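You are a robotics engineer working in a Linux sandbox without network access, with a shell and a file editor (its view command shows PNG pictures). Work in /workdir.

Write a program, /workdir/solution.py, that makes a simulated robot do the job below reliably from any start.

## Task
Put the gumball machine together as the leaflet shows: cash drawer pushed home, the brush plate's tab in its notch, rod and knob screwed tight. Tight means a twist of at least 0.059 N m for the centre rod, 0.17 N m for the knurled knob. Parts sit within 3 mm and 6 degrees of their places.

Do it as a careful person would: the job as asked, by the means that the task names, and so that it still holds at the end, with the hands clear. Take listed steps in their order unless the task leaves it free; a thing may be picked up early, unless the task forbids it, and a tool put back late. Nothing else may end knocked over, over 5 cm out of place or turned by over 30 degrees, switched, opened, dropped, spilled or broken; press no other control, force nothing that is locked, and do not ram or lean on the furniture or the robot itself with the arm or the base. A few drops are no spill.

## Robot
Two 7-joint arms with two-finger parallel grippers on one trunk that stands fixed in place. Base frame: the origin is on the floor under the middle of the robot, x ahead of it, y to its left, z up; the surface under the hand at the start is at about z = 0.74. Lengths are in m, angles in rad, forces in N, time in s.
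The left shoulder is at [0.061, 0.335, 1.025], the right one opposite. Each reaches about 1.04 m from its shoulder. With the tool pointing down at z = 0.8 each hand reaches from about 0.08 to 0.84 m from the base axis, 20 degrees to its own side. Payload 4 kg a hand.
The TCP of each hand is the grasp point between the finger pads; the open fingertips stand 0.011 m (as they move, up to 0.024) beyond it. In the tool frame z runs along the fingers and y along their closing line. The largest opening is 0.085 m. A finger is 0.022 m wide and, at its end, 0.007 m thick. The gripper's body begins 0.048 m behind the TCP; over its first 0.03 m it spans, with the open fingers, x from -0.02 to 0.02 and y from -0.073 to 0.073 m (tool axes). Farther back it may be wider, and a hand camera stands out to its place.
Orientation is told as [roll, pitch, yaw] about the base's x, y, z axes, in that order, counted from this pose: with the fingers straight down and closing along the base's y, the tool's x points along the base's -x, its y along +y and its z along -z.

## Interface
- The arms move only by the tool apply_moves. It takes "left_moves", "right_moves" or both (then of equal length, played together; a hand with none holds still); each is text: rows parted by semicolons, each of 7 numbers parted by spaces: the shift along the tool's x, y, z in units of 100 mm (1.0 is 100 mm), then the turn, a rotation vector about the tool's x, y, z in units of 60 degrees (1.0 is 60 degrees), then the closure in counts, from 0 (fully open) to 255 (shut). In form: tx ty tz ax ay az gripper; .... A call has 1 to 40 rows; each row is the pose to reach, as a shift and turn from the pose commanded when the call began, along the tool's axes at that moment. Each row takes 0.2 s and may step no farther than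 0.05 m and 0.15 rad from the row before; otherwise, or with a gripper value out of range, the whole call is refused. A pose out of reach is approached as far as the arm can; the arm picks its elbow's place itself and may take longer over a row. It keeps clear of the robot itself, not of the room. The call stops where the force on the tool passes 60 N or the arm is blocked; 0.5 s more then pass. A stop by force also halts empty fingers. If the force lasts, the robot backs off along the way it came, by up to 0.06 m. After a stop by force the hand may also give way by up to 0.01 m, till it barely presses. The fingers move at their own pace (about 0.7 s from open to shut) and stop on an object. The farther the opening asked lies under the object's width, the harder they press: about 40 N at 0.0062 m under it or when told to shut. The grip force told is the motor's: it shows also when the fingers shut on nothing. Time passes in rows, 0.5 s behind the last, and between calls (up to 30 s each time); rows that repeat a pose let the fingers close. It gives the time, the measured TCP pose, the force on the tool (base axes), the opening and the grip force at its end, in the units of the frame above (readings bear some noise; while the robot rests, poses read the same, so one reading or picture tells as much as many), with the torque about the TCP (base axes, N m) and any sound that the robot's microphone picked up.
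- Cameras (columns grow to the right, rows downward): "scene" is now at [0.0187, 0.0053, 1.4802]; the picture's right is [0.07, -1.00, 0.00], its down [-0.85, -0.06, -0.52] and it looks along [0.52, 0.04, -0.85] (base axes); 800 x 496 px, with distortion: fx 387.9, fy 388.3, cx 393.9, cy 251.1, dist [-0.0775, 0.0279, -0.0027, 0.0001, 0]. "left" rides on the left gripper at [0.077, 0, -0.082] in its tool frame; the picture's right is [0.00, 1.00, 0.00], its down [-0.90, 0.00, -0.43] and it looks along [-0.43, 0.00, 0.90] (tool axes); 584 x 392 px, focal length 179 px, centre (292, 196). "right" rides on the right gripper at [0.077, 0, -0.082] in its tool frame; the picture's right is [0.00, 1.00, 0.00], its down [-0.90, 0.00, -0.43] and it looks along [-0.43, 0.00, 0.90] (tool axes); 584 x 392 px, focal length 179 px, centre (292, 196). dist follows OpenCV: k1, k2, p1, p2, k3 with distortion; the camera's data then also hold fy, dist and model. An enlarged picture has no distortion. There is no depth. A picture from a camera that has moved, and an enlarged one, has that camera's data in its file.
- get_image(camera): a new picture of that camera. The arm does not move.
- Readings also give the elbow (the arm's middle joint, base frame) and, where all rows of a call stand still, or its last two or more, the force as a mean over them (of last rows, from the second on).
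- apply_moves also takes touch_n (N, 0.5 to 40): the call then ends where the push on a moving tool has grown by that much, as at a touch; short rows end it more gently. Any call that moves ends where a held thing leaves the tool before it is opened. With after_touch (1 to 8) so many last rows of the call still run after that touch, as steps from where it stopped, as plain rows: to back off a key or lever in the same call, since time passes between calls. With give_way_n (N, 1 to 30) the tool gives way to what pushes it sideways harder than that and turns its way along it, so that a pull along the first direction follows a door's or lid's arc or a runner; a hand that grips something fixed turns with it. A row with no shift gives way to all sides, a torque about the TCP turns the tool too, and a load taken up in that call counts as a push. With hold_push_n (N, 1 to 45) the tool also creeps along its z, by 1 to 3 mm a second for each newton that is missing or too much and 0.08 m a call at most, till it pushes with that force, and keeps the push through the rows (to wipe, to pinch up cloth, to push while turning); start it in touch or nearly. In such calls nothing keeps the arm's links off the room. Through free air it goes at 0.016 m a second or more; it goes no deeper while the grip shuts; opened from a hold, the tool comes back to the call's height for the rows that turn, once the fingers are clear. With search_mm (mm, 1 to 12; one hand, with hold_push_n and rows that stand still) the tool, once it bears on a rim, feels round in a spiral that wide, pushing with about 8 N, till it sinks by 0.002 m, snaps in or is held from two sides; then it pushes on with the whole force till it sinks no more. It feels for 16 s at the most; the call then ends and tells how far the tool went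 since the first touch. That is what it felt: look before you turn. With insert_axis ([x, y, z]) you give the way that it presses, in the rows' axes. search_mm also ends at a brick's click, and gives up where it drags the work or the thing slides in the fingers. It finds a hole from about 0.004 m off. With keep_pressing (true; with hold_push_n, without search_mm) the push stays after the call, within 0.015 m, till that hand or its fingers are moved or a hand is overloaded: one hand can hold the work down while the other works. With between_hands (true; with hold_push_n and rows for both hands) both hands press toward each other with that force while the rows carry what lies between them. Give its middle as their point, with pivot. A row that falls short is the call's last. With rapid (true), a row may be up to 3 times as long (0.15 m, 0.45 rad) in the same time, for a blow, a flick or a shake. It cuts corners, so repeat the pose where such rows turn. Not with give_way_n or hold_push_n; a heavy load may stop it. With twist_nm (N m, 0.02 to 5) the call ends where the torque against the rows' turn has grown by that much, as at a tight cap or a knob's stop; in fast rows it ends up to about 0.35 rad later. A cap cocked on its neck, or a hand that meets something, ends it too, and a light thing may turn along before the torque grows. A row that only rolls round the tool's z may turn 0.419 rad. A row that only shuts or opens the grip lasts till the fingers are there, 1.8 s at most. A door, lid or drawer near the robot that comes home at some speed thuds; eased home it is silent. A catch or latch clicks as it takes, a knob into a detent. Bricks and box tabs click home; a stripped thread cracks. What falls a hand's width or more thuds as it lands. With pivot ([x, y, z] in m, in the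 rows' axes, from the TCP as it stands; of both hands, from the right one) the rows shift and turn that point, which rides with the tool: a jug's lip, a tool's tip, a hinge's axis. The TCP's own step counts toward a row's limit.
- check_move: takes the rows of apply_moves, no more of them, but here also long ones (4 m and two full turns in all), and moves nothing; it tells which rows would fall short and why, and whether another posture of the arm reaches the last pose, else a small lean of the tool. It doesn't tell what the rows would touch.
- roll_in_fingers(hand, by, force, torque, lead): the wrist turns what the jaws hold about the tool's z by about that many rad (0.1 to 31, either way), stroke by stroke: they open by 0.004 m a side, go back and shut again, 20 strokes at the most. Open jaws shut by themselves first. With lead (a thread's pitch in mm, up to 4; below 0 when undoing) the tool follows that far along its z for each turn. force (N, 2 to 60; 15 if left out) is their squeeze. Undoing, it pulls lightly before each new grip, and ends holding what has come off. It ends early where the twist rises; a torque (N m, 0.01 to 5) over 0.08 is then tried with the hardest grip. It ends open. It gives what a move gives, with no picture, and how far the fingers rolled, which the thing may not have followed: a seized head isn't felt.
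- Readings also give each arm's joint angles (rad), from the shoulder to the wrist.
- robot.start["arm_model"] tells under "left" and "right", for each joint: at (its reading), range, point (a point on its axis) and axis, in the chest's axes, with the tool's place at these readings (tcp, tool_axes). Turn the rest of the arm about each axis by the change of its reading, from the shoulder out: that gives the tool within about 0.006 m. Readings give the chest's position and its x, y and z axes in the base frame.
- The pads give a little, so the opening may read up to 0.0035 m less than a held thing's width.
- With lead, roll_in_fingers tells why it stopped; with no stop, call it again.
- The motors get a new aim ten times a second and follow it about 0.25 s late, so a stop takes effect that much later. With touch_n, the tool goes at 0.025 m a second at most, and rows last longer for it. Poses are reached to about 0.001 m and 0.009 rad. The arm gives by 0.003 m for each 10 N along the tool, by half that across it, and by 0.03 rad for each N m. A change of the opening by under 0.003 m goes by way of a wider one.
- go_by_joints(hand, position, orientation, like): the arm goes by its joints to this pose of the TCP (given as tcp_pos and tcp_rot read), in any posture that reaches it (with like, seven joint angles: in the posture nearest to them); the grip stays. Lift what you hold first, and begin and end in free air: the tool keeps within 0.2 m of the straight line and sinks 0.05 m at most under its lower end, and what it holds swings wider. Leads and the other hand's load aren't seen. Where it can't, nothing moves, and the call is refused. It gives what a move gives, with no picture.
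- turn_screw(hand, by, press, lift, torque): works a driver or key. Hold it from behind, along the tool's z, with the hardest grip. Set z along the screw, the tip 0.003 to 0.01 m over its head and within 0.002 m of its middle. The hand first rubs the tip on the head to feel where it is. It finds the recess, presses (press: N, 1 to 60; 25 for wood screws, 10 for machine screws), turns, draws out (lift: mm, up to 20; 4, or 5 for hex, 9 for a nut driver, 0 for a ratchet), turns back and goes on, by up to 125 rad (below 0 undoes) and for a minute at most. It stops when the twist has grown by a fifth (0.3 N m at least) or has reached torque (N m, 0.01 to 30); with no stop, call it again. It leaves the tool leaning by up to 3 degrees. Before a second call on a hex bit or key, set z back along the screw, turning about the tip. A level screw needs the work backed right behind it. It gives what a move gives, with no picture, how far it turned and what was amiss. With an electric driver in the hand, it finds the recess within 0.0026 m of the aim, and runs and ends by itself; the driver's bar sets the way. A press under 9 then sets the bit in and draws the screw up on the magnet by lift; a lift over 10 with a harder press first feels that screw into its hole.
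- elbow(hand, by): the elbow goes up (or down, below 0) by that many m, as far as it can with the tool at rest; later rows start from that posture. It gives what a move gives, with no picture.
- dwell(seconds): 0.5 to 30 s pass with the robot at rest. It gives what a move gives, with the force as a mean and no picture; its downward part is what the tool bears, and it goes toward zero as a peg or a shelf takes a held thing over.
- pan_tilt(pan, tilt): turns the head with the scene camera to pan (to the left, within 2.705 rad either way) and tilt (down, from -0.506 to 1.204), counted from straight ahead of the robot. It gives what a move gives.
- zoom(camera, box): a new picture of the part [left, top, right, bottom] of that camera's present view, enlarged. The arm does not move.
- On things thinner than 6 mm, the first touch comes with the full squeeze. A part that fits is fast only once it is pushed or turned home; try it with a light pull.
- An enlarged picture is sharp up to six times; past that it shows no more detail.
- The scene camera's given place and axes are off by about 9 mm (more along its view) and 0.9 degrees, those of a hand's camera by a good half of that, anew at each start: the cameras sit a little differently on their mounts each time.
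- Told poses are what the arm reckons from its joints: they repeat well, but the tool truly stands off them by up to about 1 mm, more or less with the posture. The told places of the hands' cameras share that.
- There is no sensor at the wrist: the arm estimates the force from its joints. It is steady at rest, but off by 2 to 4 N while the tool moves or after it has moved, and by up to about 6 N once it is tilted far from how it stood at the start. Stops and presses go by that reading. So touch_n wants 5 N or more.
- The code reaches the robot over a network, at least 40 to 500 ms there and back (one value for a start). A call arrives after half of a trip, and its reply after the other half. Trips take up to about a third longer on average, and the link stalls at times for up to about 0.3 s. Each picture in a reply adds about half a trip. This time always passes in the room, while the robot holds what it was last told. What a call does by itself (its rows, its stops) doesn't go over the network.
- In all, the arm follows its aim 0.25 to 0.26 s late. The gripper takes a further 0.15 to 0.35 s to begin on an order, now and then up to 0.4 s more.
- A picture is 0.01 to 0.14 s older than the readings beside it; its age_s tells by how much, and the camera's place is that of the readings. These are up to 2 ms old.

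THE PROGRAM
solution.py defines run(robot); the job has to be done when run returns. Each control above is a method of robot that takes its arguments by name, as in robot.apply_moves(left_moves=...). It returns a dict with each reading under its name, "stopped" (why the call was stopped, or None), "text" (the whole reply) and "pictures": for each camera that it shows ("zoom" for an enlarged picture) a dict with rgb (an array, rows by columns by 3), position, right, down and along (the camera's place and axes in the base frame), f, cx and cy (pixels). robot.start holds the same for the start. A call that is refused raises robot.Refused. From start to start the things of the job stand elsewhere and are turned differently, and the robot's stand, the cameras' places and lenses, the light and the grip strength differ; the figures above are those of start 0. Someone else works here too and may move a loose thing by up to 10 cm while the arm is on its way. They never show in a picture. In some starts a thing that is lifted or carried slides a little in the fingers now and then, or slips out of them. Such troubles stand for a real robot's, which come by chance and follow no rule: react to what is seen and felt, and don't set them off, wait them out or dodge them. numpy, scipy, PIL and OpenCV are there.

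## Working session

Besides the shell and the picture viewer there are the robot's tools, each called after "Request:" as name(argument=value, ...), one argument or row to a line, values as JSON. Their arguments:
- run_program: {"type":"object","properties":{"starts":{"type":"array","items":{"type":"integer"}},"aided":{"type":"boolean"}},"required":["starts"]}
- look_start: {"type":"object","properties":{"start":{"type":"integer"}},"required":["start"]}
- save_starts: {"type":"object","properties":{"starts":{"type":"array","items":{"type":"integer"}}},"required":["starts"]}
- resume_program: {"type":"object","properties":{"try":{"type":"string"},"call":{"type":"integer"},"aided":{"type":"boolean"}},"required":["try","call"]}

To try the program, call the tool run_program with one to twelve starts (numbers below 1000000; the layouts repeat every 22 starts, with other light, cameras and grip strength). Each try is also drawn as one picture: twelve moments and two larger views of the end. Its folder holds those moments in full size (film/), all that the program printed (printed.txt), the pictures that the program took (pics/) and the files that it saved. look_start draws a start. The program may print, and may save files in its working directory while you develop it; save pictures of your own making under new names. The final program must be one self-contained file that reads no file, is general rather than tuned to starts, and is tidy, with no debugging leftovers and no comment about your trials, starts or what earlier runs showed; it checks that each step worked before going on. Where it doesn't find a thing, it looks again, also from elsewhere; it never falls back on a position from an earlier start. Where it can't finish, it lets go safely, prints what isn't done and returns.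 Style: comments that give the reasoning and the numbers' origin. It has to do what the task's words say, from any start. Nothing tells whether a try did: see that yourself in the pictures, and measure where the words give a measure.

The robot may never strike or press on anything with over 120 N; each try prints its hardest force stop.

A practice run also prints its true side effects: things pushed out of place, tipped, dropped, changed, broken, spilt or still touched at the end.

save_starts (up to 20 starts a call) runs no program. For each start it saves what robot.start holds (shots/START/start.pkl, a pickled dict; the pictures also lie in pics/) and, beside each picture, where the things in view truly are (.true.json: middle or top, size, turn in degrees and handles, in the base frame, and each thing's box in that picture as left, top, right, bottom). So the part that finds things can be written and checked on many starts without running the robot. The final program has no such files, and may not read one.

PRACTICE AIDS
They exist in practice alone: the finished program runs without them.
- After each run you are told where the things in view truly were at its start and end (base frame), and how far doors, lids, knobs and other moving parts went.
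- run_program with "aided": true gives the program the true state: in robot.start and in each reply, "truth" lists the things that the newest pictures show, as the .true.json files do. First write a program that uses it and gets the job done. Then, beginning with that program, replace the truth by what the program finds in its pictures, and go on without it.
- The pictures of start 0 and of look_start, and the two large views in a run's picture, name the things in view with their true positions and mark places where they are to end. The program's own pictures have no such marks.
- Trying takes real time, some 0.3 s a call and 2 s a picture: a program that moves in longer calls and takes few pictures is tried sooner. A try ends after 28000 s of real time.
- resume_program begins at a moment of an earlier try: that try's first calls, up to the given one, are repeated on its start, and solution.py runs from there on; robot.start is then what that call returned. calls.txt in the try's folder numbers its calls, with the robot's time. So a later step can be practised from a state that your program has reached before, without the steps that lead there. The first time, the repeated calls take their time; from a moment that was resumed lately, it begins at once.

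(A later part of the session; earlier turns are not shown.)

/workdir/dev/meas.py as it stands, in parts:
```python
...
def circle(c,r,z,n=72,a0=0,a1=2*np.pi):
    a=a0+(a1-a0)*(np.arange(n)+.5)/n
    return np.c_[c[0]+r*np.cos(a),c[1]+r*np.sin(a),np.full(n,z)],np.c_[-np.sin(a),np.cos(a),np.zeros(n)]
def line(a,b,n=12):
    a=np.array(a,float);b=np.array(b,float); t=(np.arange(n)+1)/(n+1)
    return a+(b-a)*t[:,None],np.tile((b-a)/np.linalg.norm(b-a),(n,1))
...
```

```bash
cd /workdir; ls -la . dev runs shots | head -120; cat dev/lib0.py
```

```text
.:
total 32
drwxr-xr-x  7 agent agent 4096 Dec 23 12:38 .
drwxr-xr-x 22 root  root  4096 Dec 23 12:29 ..
drwxr-xr-x  2 agent agent 4096 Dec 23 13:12 dev
drwxr-xr-x  2 agent agent 4096 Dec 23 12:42 pics
drwxr-xr-x 19 agent agent 4096 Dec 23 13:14 runs
drwxr-xr-x 14 agent agent 4096 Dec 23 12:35 shots
-rw-r--r--  1 agent agent 3963 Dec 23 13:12 solution.py
drwxr-xr-x  3 agent agent 4096 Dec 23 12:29 start0

dev:
total 60
drwxr-xr-x 2 agent agent 4096 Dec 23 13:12 .
drwxr-xr-x 7 agent agent 4096 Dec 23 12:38 ..
-rw-r--r-- 1 agent agent 1191 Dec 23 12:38 e1.py
-rw-r--r-- 1 agent agent 1410 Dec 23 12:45 e2.py
-rw-r--r-- 1 agent agent 1745 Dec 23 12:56 e3.py
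-rw-r--r-- 1 agent agent 1943 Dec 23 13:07 e4.py
-rw-r--r-- 1 agent agent  588 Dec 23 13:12 e5.py
-rw-r--r-- 1 agent agent 1372 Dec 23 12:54 g1.py
-rw-r--r-- 1 agent agent 2114 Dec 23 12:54 g2.py
-rw-r--r-- 1 agent agent 3303 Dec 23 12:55 g3.py
-rw-r--r-- 1 agent agent 1942 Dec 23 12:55 g4.py
-rw-r--r-- 1 agent agent 1584 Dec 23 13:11 g5.py
-rw-r--r-- 1 agent agent 1267 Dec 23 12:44 kin.py
-rw-r--r-- 1 agent agent 3375 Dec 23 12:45 lib0.py
-rw-r--r-- 1 agent agent 3277 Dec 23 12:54 meas.py

runs:
total 76
drwxr-xr-x 19 agent agent 4096 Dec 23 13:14 .
drwxr-xr-x  7 agent agent 4096 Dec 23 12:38 ..
drwxr-xr-x  4 agent agent 4096 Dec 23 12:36 002_start0
drwxr-xr-x  4 agent agent 4096 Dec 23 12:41 003_start0
drwxr-xr-x  4 agent agent 4096 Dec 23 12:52 004_start4
drwxr-xr-x  4 agent agent 4096 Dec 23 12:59 005_start4
drwxr-xr-x  4 agent agent 4096 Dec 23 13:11 006_start9
drwxr-xr-x  4 agent agent 4096 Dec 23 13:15 007_start0
drwxr-xr-x  4 agent agent 4096 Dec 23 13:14 007_start1
drwxr-xr-x  4 agent agent 4096 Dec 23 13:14 007_start10
drwxr-xr-x  4 agent agent 4096 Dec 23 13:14 007_start11
drwxr-xr-x  4 agent agent 4096 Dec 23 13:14 007_start2
drwxr-xr-x  4 agent agent 4096 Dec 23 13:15 007_start3
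drwxr-xr-x  4 agent agent 4096 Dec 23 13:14 007_start4
drwxr-xr-x  4 agent agent 4096 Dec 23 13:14 007_start5
drwxr-xr-x  4 agent agent 4096 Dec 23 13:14 007_start6
drwxr-xr-x  4 agent agent 4096 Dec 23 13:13 007_start7
drwxr-xr-x  4 agent agent 4096 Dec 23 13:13 007_start8
drwxr-xr-x  4 agent agent 4096 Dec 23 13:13 007_start9

shots:
total 56
drwxr-xr-x 14 agent agent 4096 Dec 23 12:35 .
drwxr-xr-x  7 agent agent 4096 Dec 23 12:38 ..
drwxr-xr-x  3 agent agent 4096 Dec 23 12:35 0
drwxr-xr-x  3 agent agent 4096 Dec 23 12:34 1
drwxr-xr-x  3 agent agent 4096 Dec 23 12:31 10
drwxr-xr-x  3 agent agent 4096 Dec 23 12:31 11
drwxr-xr-x  3 agent agent 4096 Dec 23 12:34 2
drwxr-xr-x  3 agent agent 4096 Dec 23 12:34 3
drwxr-xr-x  3 agent agent 4096 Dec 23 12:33 4
drwxr-xr-x  3 agent agent 4096 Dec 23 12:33 5
drwxr-xr-x  3 agent agent 4096 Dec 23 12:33 6
drwxr-xr-x  3 agent agent 4096 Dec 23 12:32 7
drwxr-xr-x  3 agent agent 4096 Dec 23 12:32 8
drwxr-xr-x  3 agent agent 4096 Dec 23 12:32 9
import numpy as np, pickle, cv2, time
from scipy.spatial.transform import Rotation as Rot
R0=np.diag([-1.,1,-1])
CAM=np.array([0.077,0,-0.082])
def down(yaw): return Rot.from_euler('z',yaw).as_matrix()@R0
class Arm:
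    def __init__(s,robot,side):
        s.robot=robot; s.side=side; s.grip=0; s.read(robot.start); s.cp=s.p.copy(); s.cR=s.R.copy()
        s.grip=int(np.clip(round((0.0852-s.opening)/0.0852*255),0,255))
    def read(s,r):
        s.r=r
        s.p=np.array(r[s.side+'_tcp_pos']); s.R=Rot.from_euler('xyz',r[s.side+'_tcp_rot']).as_matrix()@R0
        s.q=np.array(r[s.side+'_joint angles']); s.f=np.array(r[s.side+'_ft_force']); s.t=np.array(r[s.side+'_torque']); s.opening=r[s.side+'_opening']
    def rows(s,p,R,step=0.04,turn=0.14,grip=None,hold=0):
        d=s.cR.T@(np.array(p)-s.cp); w=Rot.from_matrix(s.cR.T@R).as_rotvec()
        n=max(1,int(np.ceil(max(np.linalg.norm(d)/step,np.linalg.norm(w)/turn))))
        g=s.grip if grip is None else grip
        out=[list(d*10*k/n)+list(w/(np.pi/3)*k/n)+[g] for k in range(1,n+1)]
        return out+[out[-1]]*hold
    def go(s,p=None,R=None,step=0.04,turn=0.14,grip=None,hold=0,**kw):
        p=s.cp if p is None else np.array(p,float); R=s.cR if R is None else R
        rows=s.rows(p,R,step,turn,grip,hold)
        if grip is not None: s.grip=grip
        if len(rows)>40:
            rows=rows[:40]; last=np.array(rows[-1])
            r=s.robot.apply_moves(**{s.side+'_moves':fmt(rows)},**kw); s.read(r)
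            s.cp=s.cp+s.cR@last[:3]/10; s.cR=s.cR@Rot.from_rotvec(last[3:6]*np.pi/3).as_matrix()
            if r['stopped']:
                s.cp=s.p.copy(); s.cR=s.R.copy(); print('STOP',r['stopped']); return r
            return s.go(p,R,step,turn,grip,hold,**kw)
        r=s.robot.apply_moves(**{s.side+'_moves':fmt(rows)},**kw); s.read(r)
        if r['stopped'] or np.linalg.norm(s.p-p)>0.004 or kw.get('hold_push_n'):
            print('STOP',r['stopped'],np.round(s.p-p,4)); s.cp=s.p.copy(); s.cR=s.R.copy()
        else: s.cp=p.copy(); s.cR=R.copy()
        return r
    def err(s):
        return np.round((s.p-s.cp)*1000,2),np.round(Rot.from_matrix(s.R@s.cR.T).as_rotvec(),4)
    def cam(s):
        return dict(position=s.p+s.R@CAM,right=s.R@[0,1,0],down=s.R@[-.9026,0,-.4305],along=s.R@[-.4305,0,.9026],f=179.3,cx=292,cy=196)
    def zoom_on(s,P,r):
        c=s.cam(); d=np.array(P)-c['position']; z=d@c['along']
        u=c['cx']+c['f']*(d@c['right'])/z; v=c['cy']+c['f']*(d@c['down'])/z
        h=max(c['f']*r/z*np.linalg.norm(d)/z,33); w=h*584/392
        box=[int(max(0,u-w)),int(max(0,v-h)),int(min(584,u+w)),int(min(392,v+h))]
        return s.robot.zoom(camera=s.side,box=box)
def fmt(rows): return ';'.join(' '.join('%.5f'%v for v in r[:6])+' %d'%r[6] for r in rows)
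def truth(r): return {t['name']:t for t in r['truth']}
def tilted(yaw,tilt):
    # tilt>0 : fingers swing toward the camera's side (camera goes up)
    return down(yaw)@Rot.from_rotvec([0,tilt,0]).as_matrix()
def yaw_of(R): return np.arctan2(-R[0,1],R[1,1])
def azim(a,p): 
    return np.arctan2(p[1]-(0.335 if a.side=='left' else -0.335),p[0]-0.06)
def turn_to(a,p,yaw,tilt=0):
    # yaw is unwrapped; a.yaw tracks it
    n=int(np.ceil(abs(yaw-a.yaw)/2.0)); p0=a.cp.copy(); y0=a.yaw
    for k in range(1,n): a.go(p0+(np.array(p)-p0)*k/n,down(y0+(yaw-y0)*k/n))
    a.yaw=yaw
    return a.go(p,tilted(yaw,tilt))
```

```bash
cd /workdir; cat dev/meas.py; cat dev/g2.py; cat dev/kin.py; cat dev/e5.py
```

```text
import numpy as np, cv2, pickle
from scipy.spatial.transform import Rotation as Rot
from scipy.optimize import least_squares
from scipy.ndimage import map_coordinates
np.set_printoptions(precision=4,suppress=True,linewidth=160)
def camera(pic,d):
    C=np.array([pic['right'],pic['down'],pic['along']]).T
    return pic['position']+C@d[:3], C@Rot.from_rotvec(d[3:6]).as_matrix()
def proj(pic,d,P):
    o,C=camera(pic,d); q=(P-o)@C
    return q[:,:2]/q[:,2:]*pic['f']+[pic['cx']-.5,pic['cy']-.5]
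def unproj(pic,d,uv,z):
    o,C=camera(pic,d); uv=np.atleast_2d(uv); ray=np.c_[(uv-[pic['cx']-.5,pic['cy']-.5])/pic['f'],np.ones(len(uv))]@C.T
    return o+ray*((z-o[2])/ray[:,2])[:,None]
def circle(c,r,z,n=72,a0=0,a1=2*np.pi):
    a=a0+(a1-a0)*(np.arange(n)+.5)/n
    return np.c_[c[0]+r*np.cos(a),c[1]+r*np.sin(a),np.full(n,z)],np.c_[-np.sin(a),np.cos(a),np.zeros(n)]
def line(a,b,n=12):
    a=np.array(a,float);b=np.array(b,float); t=(np.arange(n)+1)/(n+1)
    return a+(b-a)*t[:,None],np.tile((b-a)/np.linalg.norm(b-a),(n,1))
def edges(pic,d,P,T,w):
    if 'sm' not in pic: pic['sm']=cv2.GaussianBlur(np.sqrt(pic['rgb'].astype(np.float32)*255),(0,0),0.8)
    u=proj(pic,d,P); t=proj(pic,d,P+T*1e-4)-u; t/=np.linalg.norm(t,axis=1)[:,None]; n=np.c_[t[:,1],-t[:,0]]
    s=np.arange(-w-1,w+1.01,0.5)
    acc=0
    for k in(-2,-1,0,1,2):
        g=(u+k*t)[:,None]+s[None,:,None]*n[:,None]
        acc=acc+cv2.remap(pic['sm'],g[...,0].astype(np.float32),g[...,1].astype(np.float32),cv2.INTER_LINEAR,borderMode=cv2.BORDER_REPLICATE)/5
    G=np.linalg.norm(acc[:,2:]-acc[:,:-2],axis=2); s=s[1:-1]
    i=np.clip(np.argmax(np.minimum(G,1e9)*np.exp(-.5*(s/w)**2),1),1,len(s)-2); j=np.arange(len(i))
    a,b,c=G[j,i-1],G[j,i],G[j,i+1]
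    off=s[i]+0.5*np.clip(0.5*(a-c)/np.minimum(a-2*b+c,-1e-6),-1,1)
    ok=(b>2)&(b>=a)&(b>=c)&(u[:,0]>3)&(u[:,1]>3)&(u[:,0]<pic['rgb'].shape[1]-3)&(u[:,1]<pic['rgb'].shape[0]-3)
    return u+off[:,None]*n,n,ok
def fit(pics,model,x,free,ws=(30,15,8,4,3,2)):
    """model(x,pic)->(d,P,T); x dict"""
    x=dict(x)
    for w in ws:
        E=[edges(p,*model(x,p),w) for p in pics]
        def res(v):
            y=dict(x); y.update(zip(free,v/1000)); out=[]
            for p,(e,n,ok) in zip(pics,E):
                d,P,T=model(y,p); out.append((((proj(p,d,P)-e)*n).sum(1))[ok])
            return np.concatenate(out)
        r=least_squares(res,np.array([x[k] for k in free])*1000,loss='cauchy',f_scale=max(w/5,.5),diff_step=None,x_scale=1.0)
        x.update(zip(free,r.x/1000))
    print('med res px %.2f n=%d'%(np.median(abs(r.fun)),len(r.fun)),' '.join('%s=%.2f'%(k,x[k]*1000) for k in free))
    return x
def cat(l): return np.vstack([a for a,b in l]),np.vstack([b for a,b in l])
def draw(pics,model,x,fn,n=3,sc=1):
    ims=[]
    for p in pics:
        im=cv2.resize(cv2.resize(p['rgb'][:,:,::-1],None,fx=1,fy=1),None,fx=sc,fy=sc,interpolation=cv2.INTER_CUBIC); d,P,T=model(x,p)
        for u in proj(p,d,P): cv2.circle(im,tuple(np.int32(((u+.5)*sc-.5)*16)),12,(0,255,255),-1,cv2.LINE_AA,4)
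        ims.append(cv2.resize(im,(584*sc,392*sc)))
    while len(ims)%n: ims.append(ims[0]*0)
    cv2.imwrite(fn,np.vstack([np.hstack(ims[i:i+n]) for i in range(0,len(ims),n)]))
DK=['dx','dy','dz','rx','ry','rz']
def D(x): return np.array([x[k] for k in DK])
from meas import *
log=pickle.load(open('../runs/004_start4/log.pkl','rb'))
def pics(n): return [l[4] for l in log if l[0]==n]
dL=np.array([-0.002172181047724534, 0.004380575895024464, -0.00127756768110276, 0.0019455538113048456, 0.003595399876841522, 0.0029370697225263747])
dR=np.array([0.0017169204466371576, 0.005345799290665296, -0.00773011970259248, 0.01313096418509937, -0.0014803526935201323, 0.005552673398697933])
def rect(pic,d,o,ex,ey,xr,yr,res=0.0002,grid=0.01):
    xs=np.arange(xr[0],xr[1],res); ys=np.arange(yr[1],yr[0],-res)
    X,Y=np.meshgrid(xs,ys); P=np.array(o)+X[...,None]*np.array(ex)+Y[...,None]*np.array(ey)
    u=proj(pic,d,P.reshape(-1,3)).reshape(*X.shape,2).astype(np.float32)
    im=cv2.remap(pic['rgb'][:,:,::-1].copy(),u[...,0],u[...,1],cv2.INTER_CUBIC)
    im=(255*(im/255.)**0.7).astype(np.uint8); ov=im.copy()
    for g in np.arange(np.ceil(xr[0]/grid)*grid,xr[1],grid):
        c=int(round((g-xr[0])/res)); cv2.line(ov,(c,0),(c,len(ys)),(0,255,255),1); cv2.putText(im,'%d'%round(g*1000),(c+2,12),0,.4,(0,255,255)); 
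    for g in np.arange(np.ceil(yr[0]/grid)*grid,yr[1],grid):
        c=int(round((yr[1]-g)/res)); cv2.line(ov,(0,c),(len(xs),c),(0,255,255),1); cv2.putText(im,'%d'%round(g*1000),(0,c-2),0,.4,(0,255,255))
    return cv2.addWeighted(im,.75,ov,.25,0)
def ax(yaw): return np.array([np.cos(yaw),np.sin(yaw),0]),np.array([-np.sin(yaw),np.cos(yaw),0])
if __name__=='__main__':
    B=pics('gumball machine body')
    x=dict(x=.6513,y=.177,r1=.049,z1=.849)
    def m(x,p): return (dL,*cat([circle((x['x'],x['y']),x['r1'],x['z1'])]))
    print(unproj(B[0],dL,[[282,176]],.854))
    x['x'],x['y']=unproj(B[0],dL,[[282,176]],.854)[0,:2]
    ex,ey=ax(np.radians(-42)); o=np.array([x['x'],x['y'],0])
    # vertical section through axis, as seen from side views
    out=[]
    for i in (3,5):
        v=B[i]['right'].copy(); v[2]=0; v/=np.linalg.norm(v)
        out.append(rect(B[i],dL,o,v,[0,0,1],(-.06,.06),(.78,.90)))
    out.append(rect(B[0],dL,o+[0,0,.846],ex,ey,(-.06,.06),(-.06,.06))[:600,:600])
    cv2.imwrite('../pics/m1.png',np.hstack([i[:600,:600] for i in out]))
import numpy as np, pickle, json
from scipy.spatial.transform import Rotation as Rot
def fk(m,q,chest):
    R=np.eye(3); t=np.zeros(3); pts=[]; axs=[]
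    for a,p,d in zip(np.array(m['axis']),np.array(m['point']),np.array(q)-m['at']):
        pts.append(R@p+t); axs.append(R@a)
        Ri=Rot.from_rotvec(a/np.linalg.norm(a)*d).as_matrix()
        t=t+R@(p-Ri@p); R=R@Ri
    return R@m['tcp']+t+chest, R@np.array(m['tool_axes']).T, np.array(pts)+chest, np.array(axs)
if __name__=='__main__':
    s=pickle.load(open('../shots/0/start.pkl','rb'))
    np.set_printoptions(precision=4,suppress=True)
    for side in('left','right'):
        m=s['arm_model'][side]
        p,R,pts,ax=fk(m,np.zeros(7),s['chest position']); print(p,R,pts,ax,sep='\n')
    print(fk(s['arm_model']['left'],[0.452,0.822,-0.271,1.405,0.246,0.944,1.833],s['chest position'])[:2])
    for i in range(12):
        seen={}
        for cam in ('scene','left','right'):
            for t in json.load(open(f'../shots/{i}/pics/000_{cam}.true.json'))['things']: seen[t['name']]=t
        print(i,' '.join('%s %.2f/%.2f'%(n.split()[-1],np.hypot(t['centre'][0]-.061,t['centre'][1]-.335),np.hypot(t['centre'][0]-.061,t['centre'][1]+.335)) for n,t in seen.items() if 'carton' not in n and 'peg' not in n))
def run(robot):
    L=Arm(robot,'left'); Rr=Arm(robot,'right'); L.yaw=Rr.yaw=0
    L.go([0.33,0.33,1.12],grip=235); Rr.go([0.33,-0.33,1.12],grip=235)
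    turn_to(L,[0.33,0.34,1.12],np.pi); turn_to(Rr,[0.33,-0.34,1.12],-np.pi)
    print(L.q,Rr.q)
    robot.pan_tilt(pan=0.1,tilt=0.85)
    r=robot.get_image(camera='scene'); out={'full':r['pictures']['scene'],'truth':r['truth'],'zoom':[]}
    for x in (120,390):
        for y in (110,270):
            z=robot.zoom(camera='scene',box=[x,y,x+290,y+180]); out['zoom'].append(z['pictures']['zoom'])
    pickle.dump(out,open('log.pkl','wb'))
```

View /workdir/start0/pics/000_scene.png

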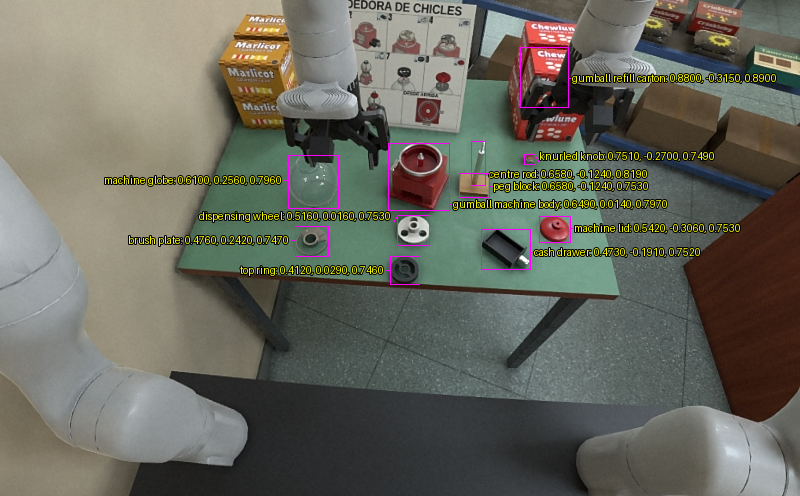

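```bash
cd /workdir; cat > dev/lay.py <<'E'
import numpy as np,pickle,cv2
ims=[]
for i in range(12):
    L=pickle.load(open(f'runs/007_start{i}/log.pkl','rb'))
    p=L['full']; 
    # top-down rectification
    xs=np.arange(1.1,0.2,-0.002); ys=np.arange(0.7,-0.6,-0.002)
    X,Y=np.meshgrid(xs,ys,indexing='ij'); P=np.stack([X,Y,X*0+.74],-1).reshape(-1,3)
    C=np.array([p['right'],p['down'],p['along']]).T; q=(P-p['position'])@C
    K=np.array([[p['f'],0,p['cx']],[0,p.get('fy',p['f']),p['cy']],[0,0,1]])
    u=cv2.projectPoints(q,np.zeros(3),np.zeros(3),K,np.array(p['dist'],float))[0].reshape(*X.shape,2).astype(np.float32)
    im=cv2.remap(p['rgb'][:,:,::-1].copy(),u[...,0],u[...,1],cv2.INTER_LINEAR)
    def px(x,y): return int((0.7-y)/.002),int((1.1-x)/.002)
    for t in L['truth']:
        c=t['centre']; cv2.circle(im,px(*c[:2]),3,(0,255,255),-1); cv2.putText(im,t['name'].split()[-1],px(*c[:2]),0,.45,(255,255,255))
        if 'body' in t['name']:
            a=np.radians(t['yaw_deg'] if 'yaw_deg' in t else t['turn']); cv2.line(im,px(*c[:2]),px(c[0]+.17*np.cos(a),c[1]+.17*np.sin(a)),(0,255,255),2)
    for s in(.335,-.335):
        for r in (.6,.72): cv2.circle(im,px(.06,s),int(r/.002),(255,255,0),1)
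    cv2.putText(im,str(i),(10,30),0,1,(0,255,255),2)
    ims.append(im)
print(L['truth'][0]); print(p.keys())
cv2.imwrite('pics/m1.png',np.vstack([np.hstack(ims[i:i+3]) for i in range(0,12,3)]))
E
python3 dev/lay.py 2>&1 | tail -5
```

```text
Traceback (most recent call last):
  File "/workdir/dev/lay.py", line 17, in <module>
    a=np.radians(t['yaw_deg'] if 'yaw_deg' in t else t['turn']); cv2.line(im,px(*c[:2]),px(c[0]+.17*np.cos(a),c[1]+.17*np.sin(a)),(0,255,255),2)
                                                     ~^^^^^^^^
KeyError: 'turn'
```

```bash
cd /workdir; python3 -c "
import pickle
L=pickle.load(open('runs/007_start0/log.pkl','rb'))
for t in L['truth']: print(t)
print({k:v for k,v in L['full'].items() if k!='rgb'})
print({k:v for k,v in L['zoom'][0].items() if k!='rgb'})
"
```

```text
{'name': 'gumball machine body', 'centre': [0.649, 0.014, 0.797], 'size': [0.116, 0.128, 0.114], 'yaw': 161.0, 'tilt': 0, 'foot_top_z': [0.74, 0.854]}
{'name': 'cash drawer', 'centre': [0.473, -0.191, 0.752], 'size': [0.104, 0.056, 0.025], 'yaw': -130.0, 'tilt': 0, 'foot_top_z': [0.74, 0.765]}
{'name': 'dispensing wheel', 'centre': [0.516, 0.016, 0.753], 'size': [0.073, 0.073, 0.026], 'yaw': -88.0, 'tilt': 0, 'foot_top_z': [0.74, 0.765]}
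{'name': 'brush plate', 'centre': [0.476, 0.242, 0.747], 'size': [0.073, 0.078, 0.014], 'yaw': 79.0, 'tilt': 0, 'foot_top_z': [0.74, 0.754]}
{'name': 'machine globe', 'centre': [0.61, 0.256, 0.796], 'size': [0.115, 0.112, 0.113], 'yaw': 8.0, 'tilt': 0, 'foot_top_z': [0.74, 0.853]}
{'name': 'top ring', 'centre': [0.412, 0.029, 0.746], 'size': [0.06, 0.06, 0.013], 'yaw': -136.0, 'tilt': 0, 'foot_top_z': [0.74, 0.753]}
{'name': 'machine lid', 'centre': [0.542, -0.306, 0.753], 'size': [0.068, 0.068, 0.026], 'yaw': -93.0, 'tilt': 0, 'foot_top_z': [0.74, 0.766]}
{'name': 'centre rod', 'centre': [0.658, -0.124, 0.819], 'size': [0.012, 0.014, 0.135], 'yaw': -93.0, 'tilt': 0, 'foot_top_z': [0.752, 0.887]}
{'name': 'knurled knob', 'centre': [0.751, -0.27, 0.749], 'size': [0.025, 0.025, 0.018], 'yaw': 4.0, 'tilt': 0, 'foot_top_z': [0.74, 0.758]}
{'position': array([0.0302, 0.0087, 1.4941]), 'right': array([ 0.0999, -0.995 ,  0.    ]), 'down': array([-0.7472, -0.075 , -0.6603]), 'along': array([ 0.657 ,  0.0659, -0.751 ]), 'f': 387.9, 'cx': 393.9, 'cy': 251.1, 'fy': 388.3, 'dist': array([-0.0775,  0.0279, -0.0027,  0.0001,  0.    ]), 'model': 'radial', 'age_s': 0.074}
{'position': array([0.0302, 0.0087, 1.4941]), 'right': array([ 0.0999, -0.995 ,  0.    ]), 'down': array([-0.7472, -0.075 , -0.6603]), 'along': array([ 0.657 ,  0.0659, -0.751 ]), 'f': 1031.0, 'cx': 756.8, 'cy': 388.9, 'age_s': 0.102}
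```

```bash
cd /workdir; sed -i "s/t\['yaw_deg'\] if 'yaw_deg' in t else t\['turn'\]/t['yaw']/" dev/lay.py; python3 dev/lay.py >/dev/null
```

```text
(no output)
```

View /workdir/pics/m1.png

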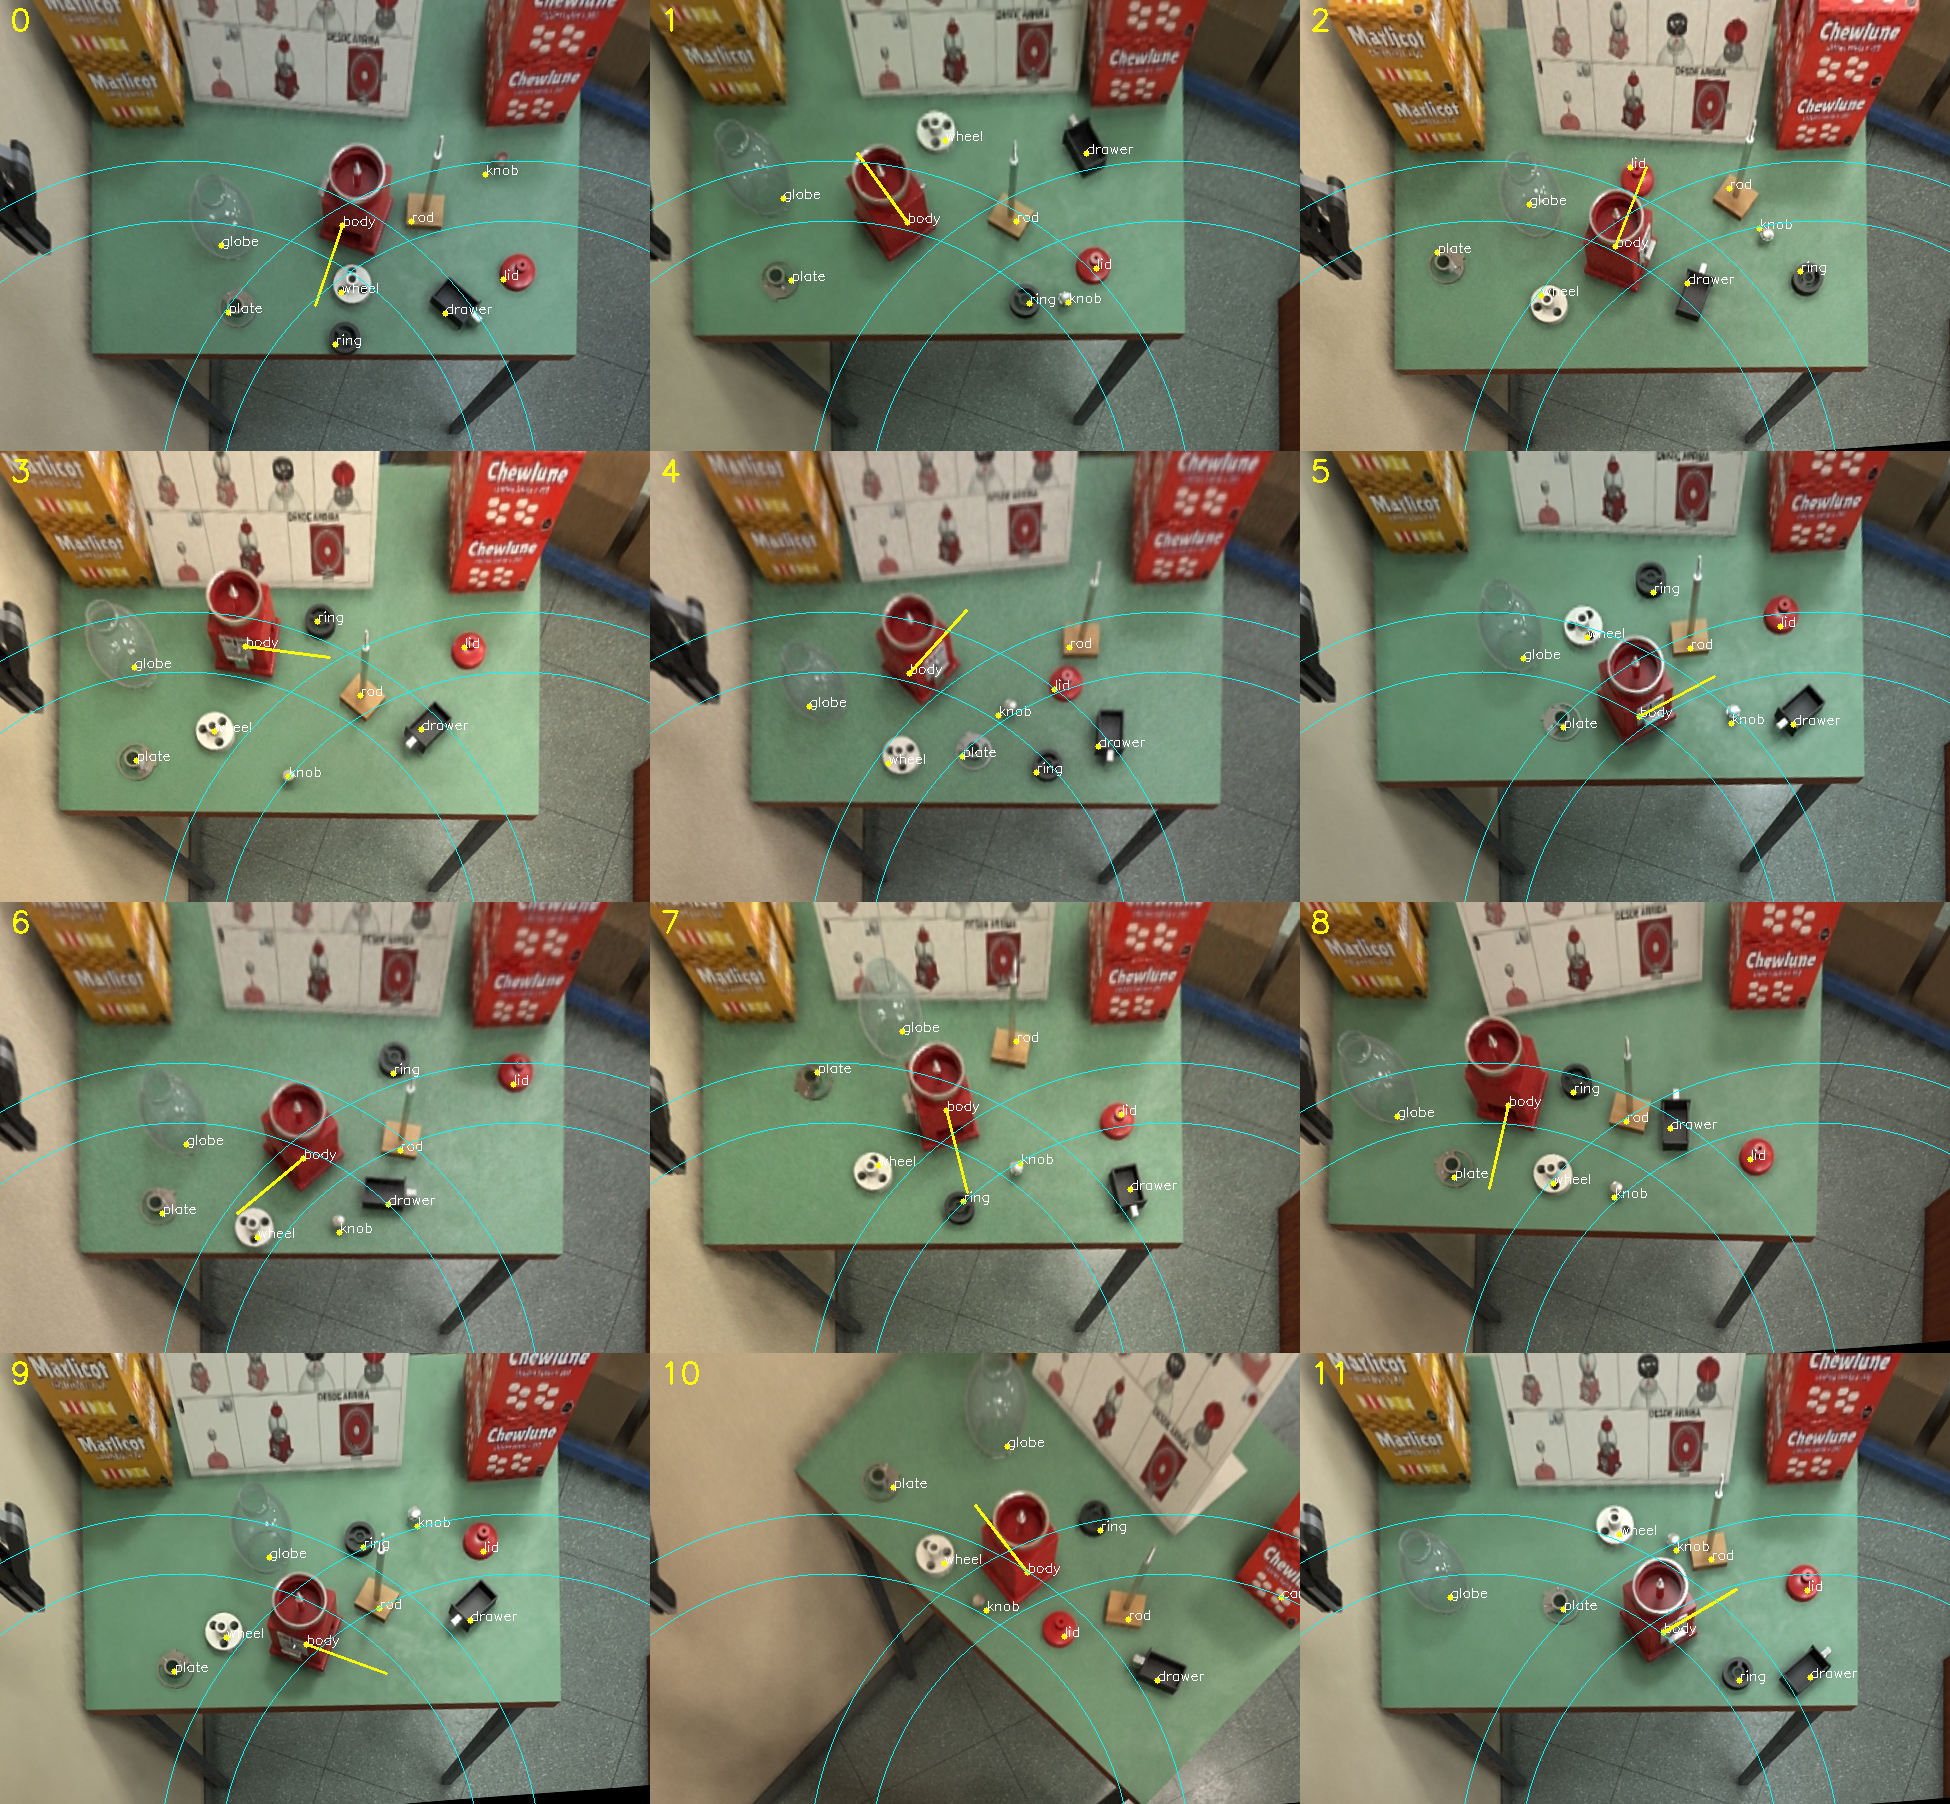

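```bash
cd /workdir; python3 -c "
import pickle,numpy as np
s=pickle.load(open('shots/9/start.pkl','rb'))
print(s.keys())
for k in('left','right'): print(np.round(s['arm_model'][k]['range'],2).tolist(), s[k+'_joint angles'])
L=pickle.load(open('runs/007_start9/log.pkl','rb'))
for t in L['truth']: print(t['name'],t['centre'],t['yaw'])
print(s['text'][:1500])
"; head -30 runs/006_start9/calls.txt | cut -c1-200
```

```text
dict_keys(['stopped', 'text', 'clock', 'left_tcp_pos', 'left_tcp_rot', 'left_ft_force', 'left_torque', 'left_opening', 'left_grip_force', 'left_joint angles', 'left_elbow', 'right_tcp_pos', 'right_tcp_rot', 'right_ft_force', 'right_torque', 'right_opening', 'right_grip_force', 'right_joint angles', 'right_elbow', 'chest position', 'chest axes', 'head pan, tilt', 'pictures', 'arm_model'])
[[-3.05, 3.05], [-2.2, 2.2], [-3.05, 3.05], [0.03, 2.53], [-3.05, 3.05], [-2.04, 2.04], [-3.05, 3.05]] [-0.264, 0.559, -0.937, 1.407, 0.449, 1.4, 2.463]
[[-3.05, 3.05], [-2.2, 2.2], [-3.05, 3.05], [0.03, 2.53], [-3.05, 3.05], [-2.04, 2.04], [-3.05, 3.05]] [0.003, 0.372, -0.709, 1.415, 0.241, 1.445, 2.435]
gumball machine body [0.518, 0.087, 0.797] -110.0
cash drawer [0.565, -0.241, 0.752] 133.0
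dispensing wheel [0.531, 0.247, 0.753] 89.0
brush plate [0.464, 0.35, 0.747] 92.0
machine globe [0.692, 0.161, 0.796] 96.0
top ring [0.711, -0.026, 0.746] 88.0
machine lid [0.704, -0.266, 0.753] 155.0
centre rod [0.59, -0.058, 0.819] -120.0
knurled knob [0.753, -0.134, 0.749] -145.0
clock: 0.0
left_tcp_pos: [0.5072, 0.1963, 1.0237]
left_tcp_rot: [0.0, 0.0, 0.003]
left_ft_force: [0.0, 0.0, 0.0]
left_torque: [0.0, 0.0, 0.0]
left_opening: 0.0851
left_grip_force: 0.1
left_joint angles: [-0.264, 0.559, -0.937, 1.407, 0.449, 1.4, 2.463]
left_elbow: [0.2693, 0.395, 1.3841]
right_tcp_pos: [0.441, -0.1292, 1.0705]
right_tcp_rot: [-0.002, 0.002, 0.002]
right_ft_force: [0.0, 0.0, 0.0]
right_torque: [0.0, 0.0, 0.0]
right_opening: 0.0851
right_grip_force: 0.1
right_joint angles: [0.003, 0.372, -0.709, 1.415, 0.241, 1.445, 2.435]
right_elbow: [0.209, -0.336, 1.4182]
chest position: [-0.0002, -0.0, 1.0247]
chest axes: [[1.0, 0.0, 0.0], [0.0, 1.0, 0.0], [0.0, 0.0, 1.0]]
head pan, tilt: [-0.068, 0.771]
1 3.1 s apply_moves
2 6.3 s apply_moves
3 8.9 s apply_moves
4 10.8 s apply_moves
5 12.4 s apply_moves
6 12.7 s zoom
7 14.3 s apply_moves
8 14.6 s zoom
9 17.2 s apply_moves
10 19.3 s apply_moves
11 19.6 s zoom
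12 21.9 s apply_moves
13 22.3 s zoom
14 24.9 s apply_moves
15 25.2 s zoom
16 26.8 s apply_moves
17 27.1 s zoom
18 28.7 s apply_moves
19 30.0 s dwell
20 31.3 s dwell
21 32.6 s dwell
22 34.4 s apply_moves
23 35.4 s apply_moves
24 36.5 s apply_moves
25 37.6 s apply_moves
26 38.6 s apply_moves
27 39.6 s apply_moves
28 40.6 s apply_moves
29 41.6 s apply_moves
30 42.7 s apply_moves
```

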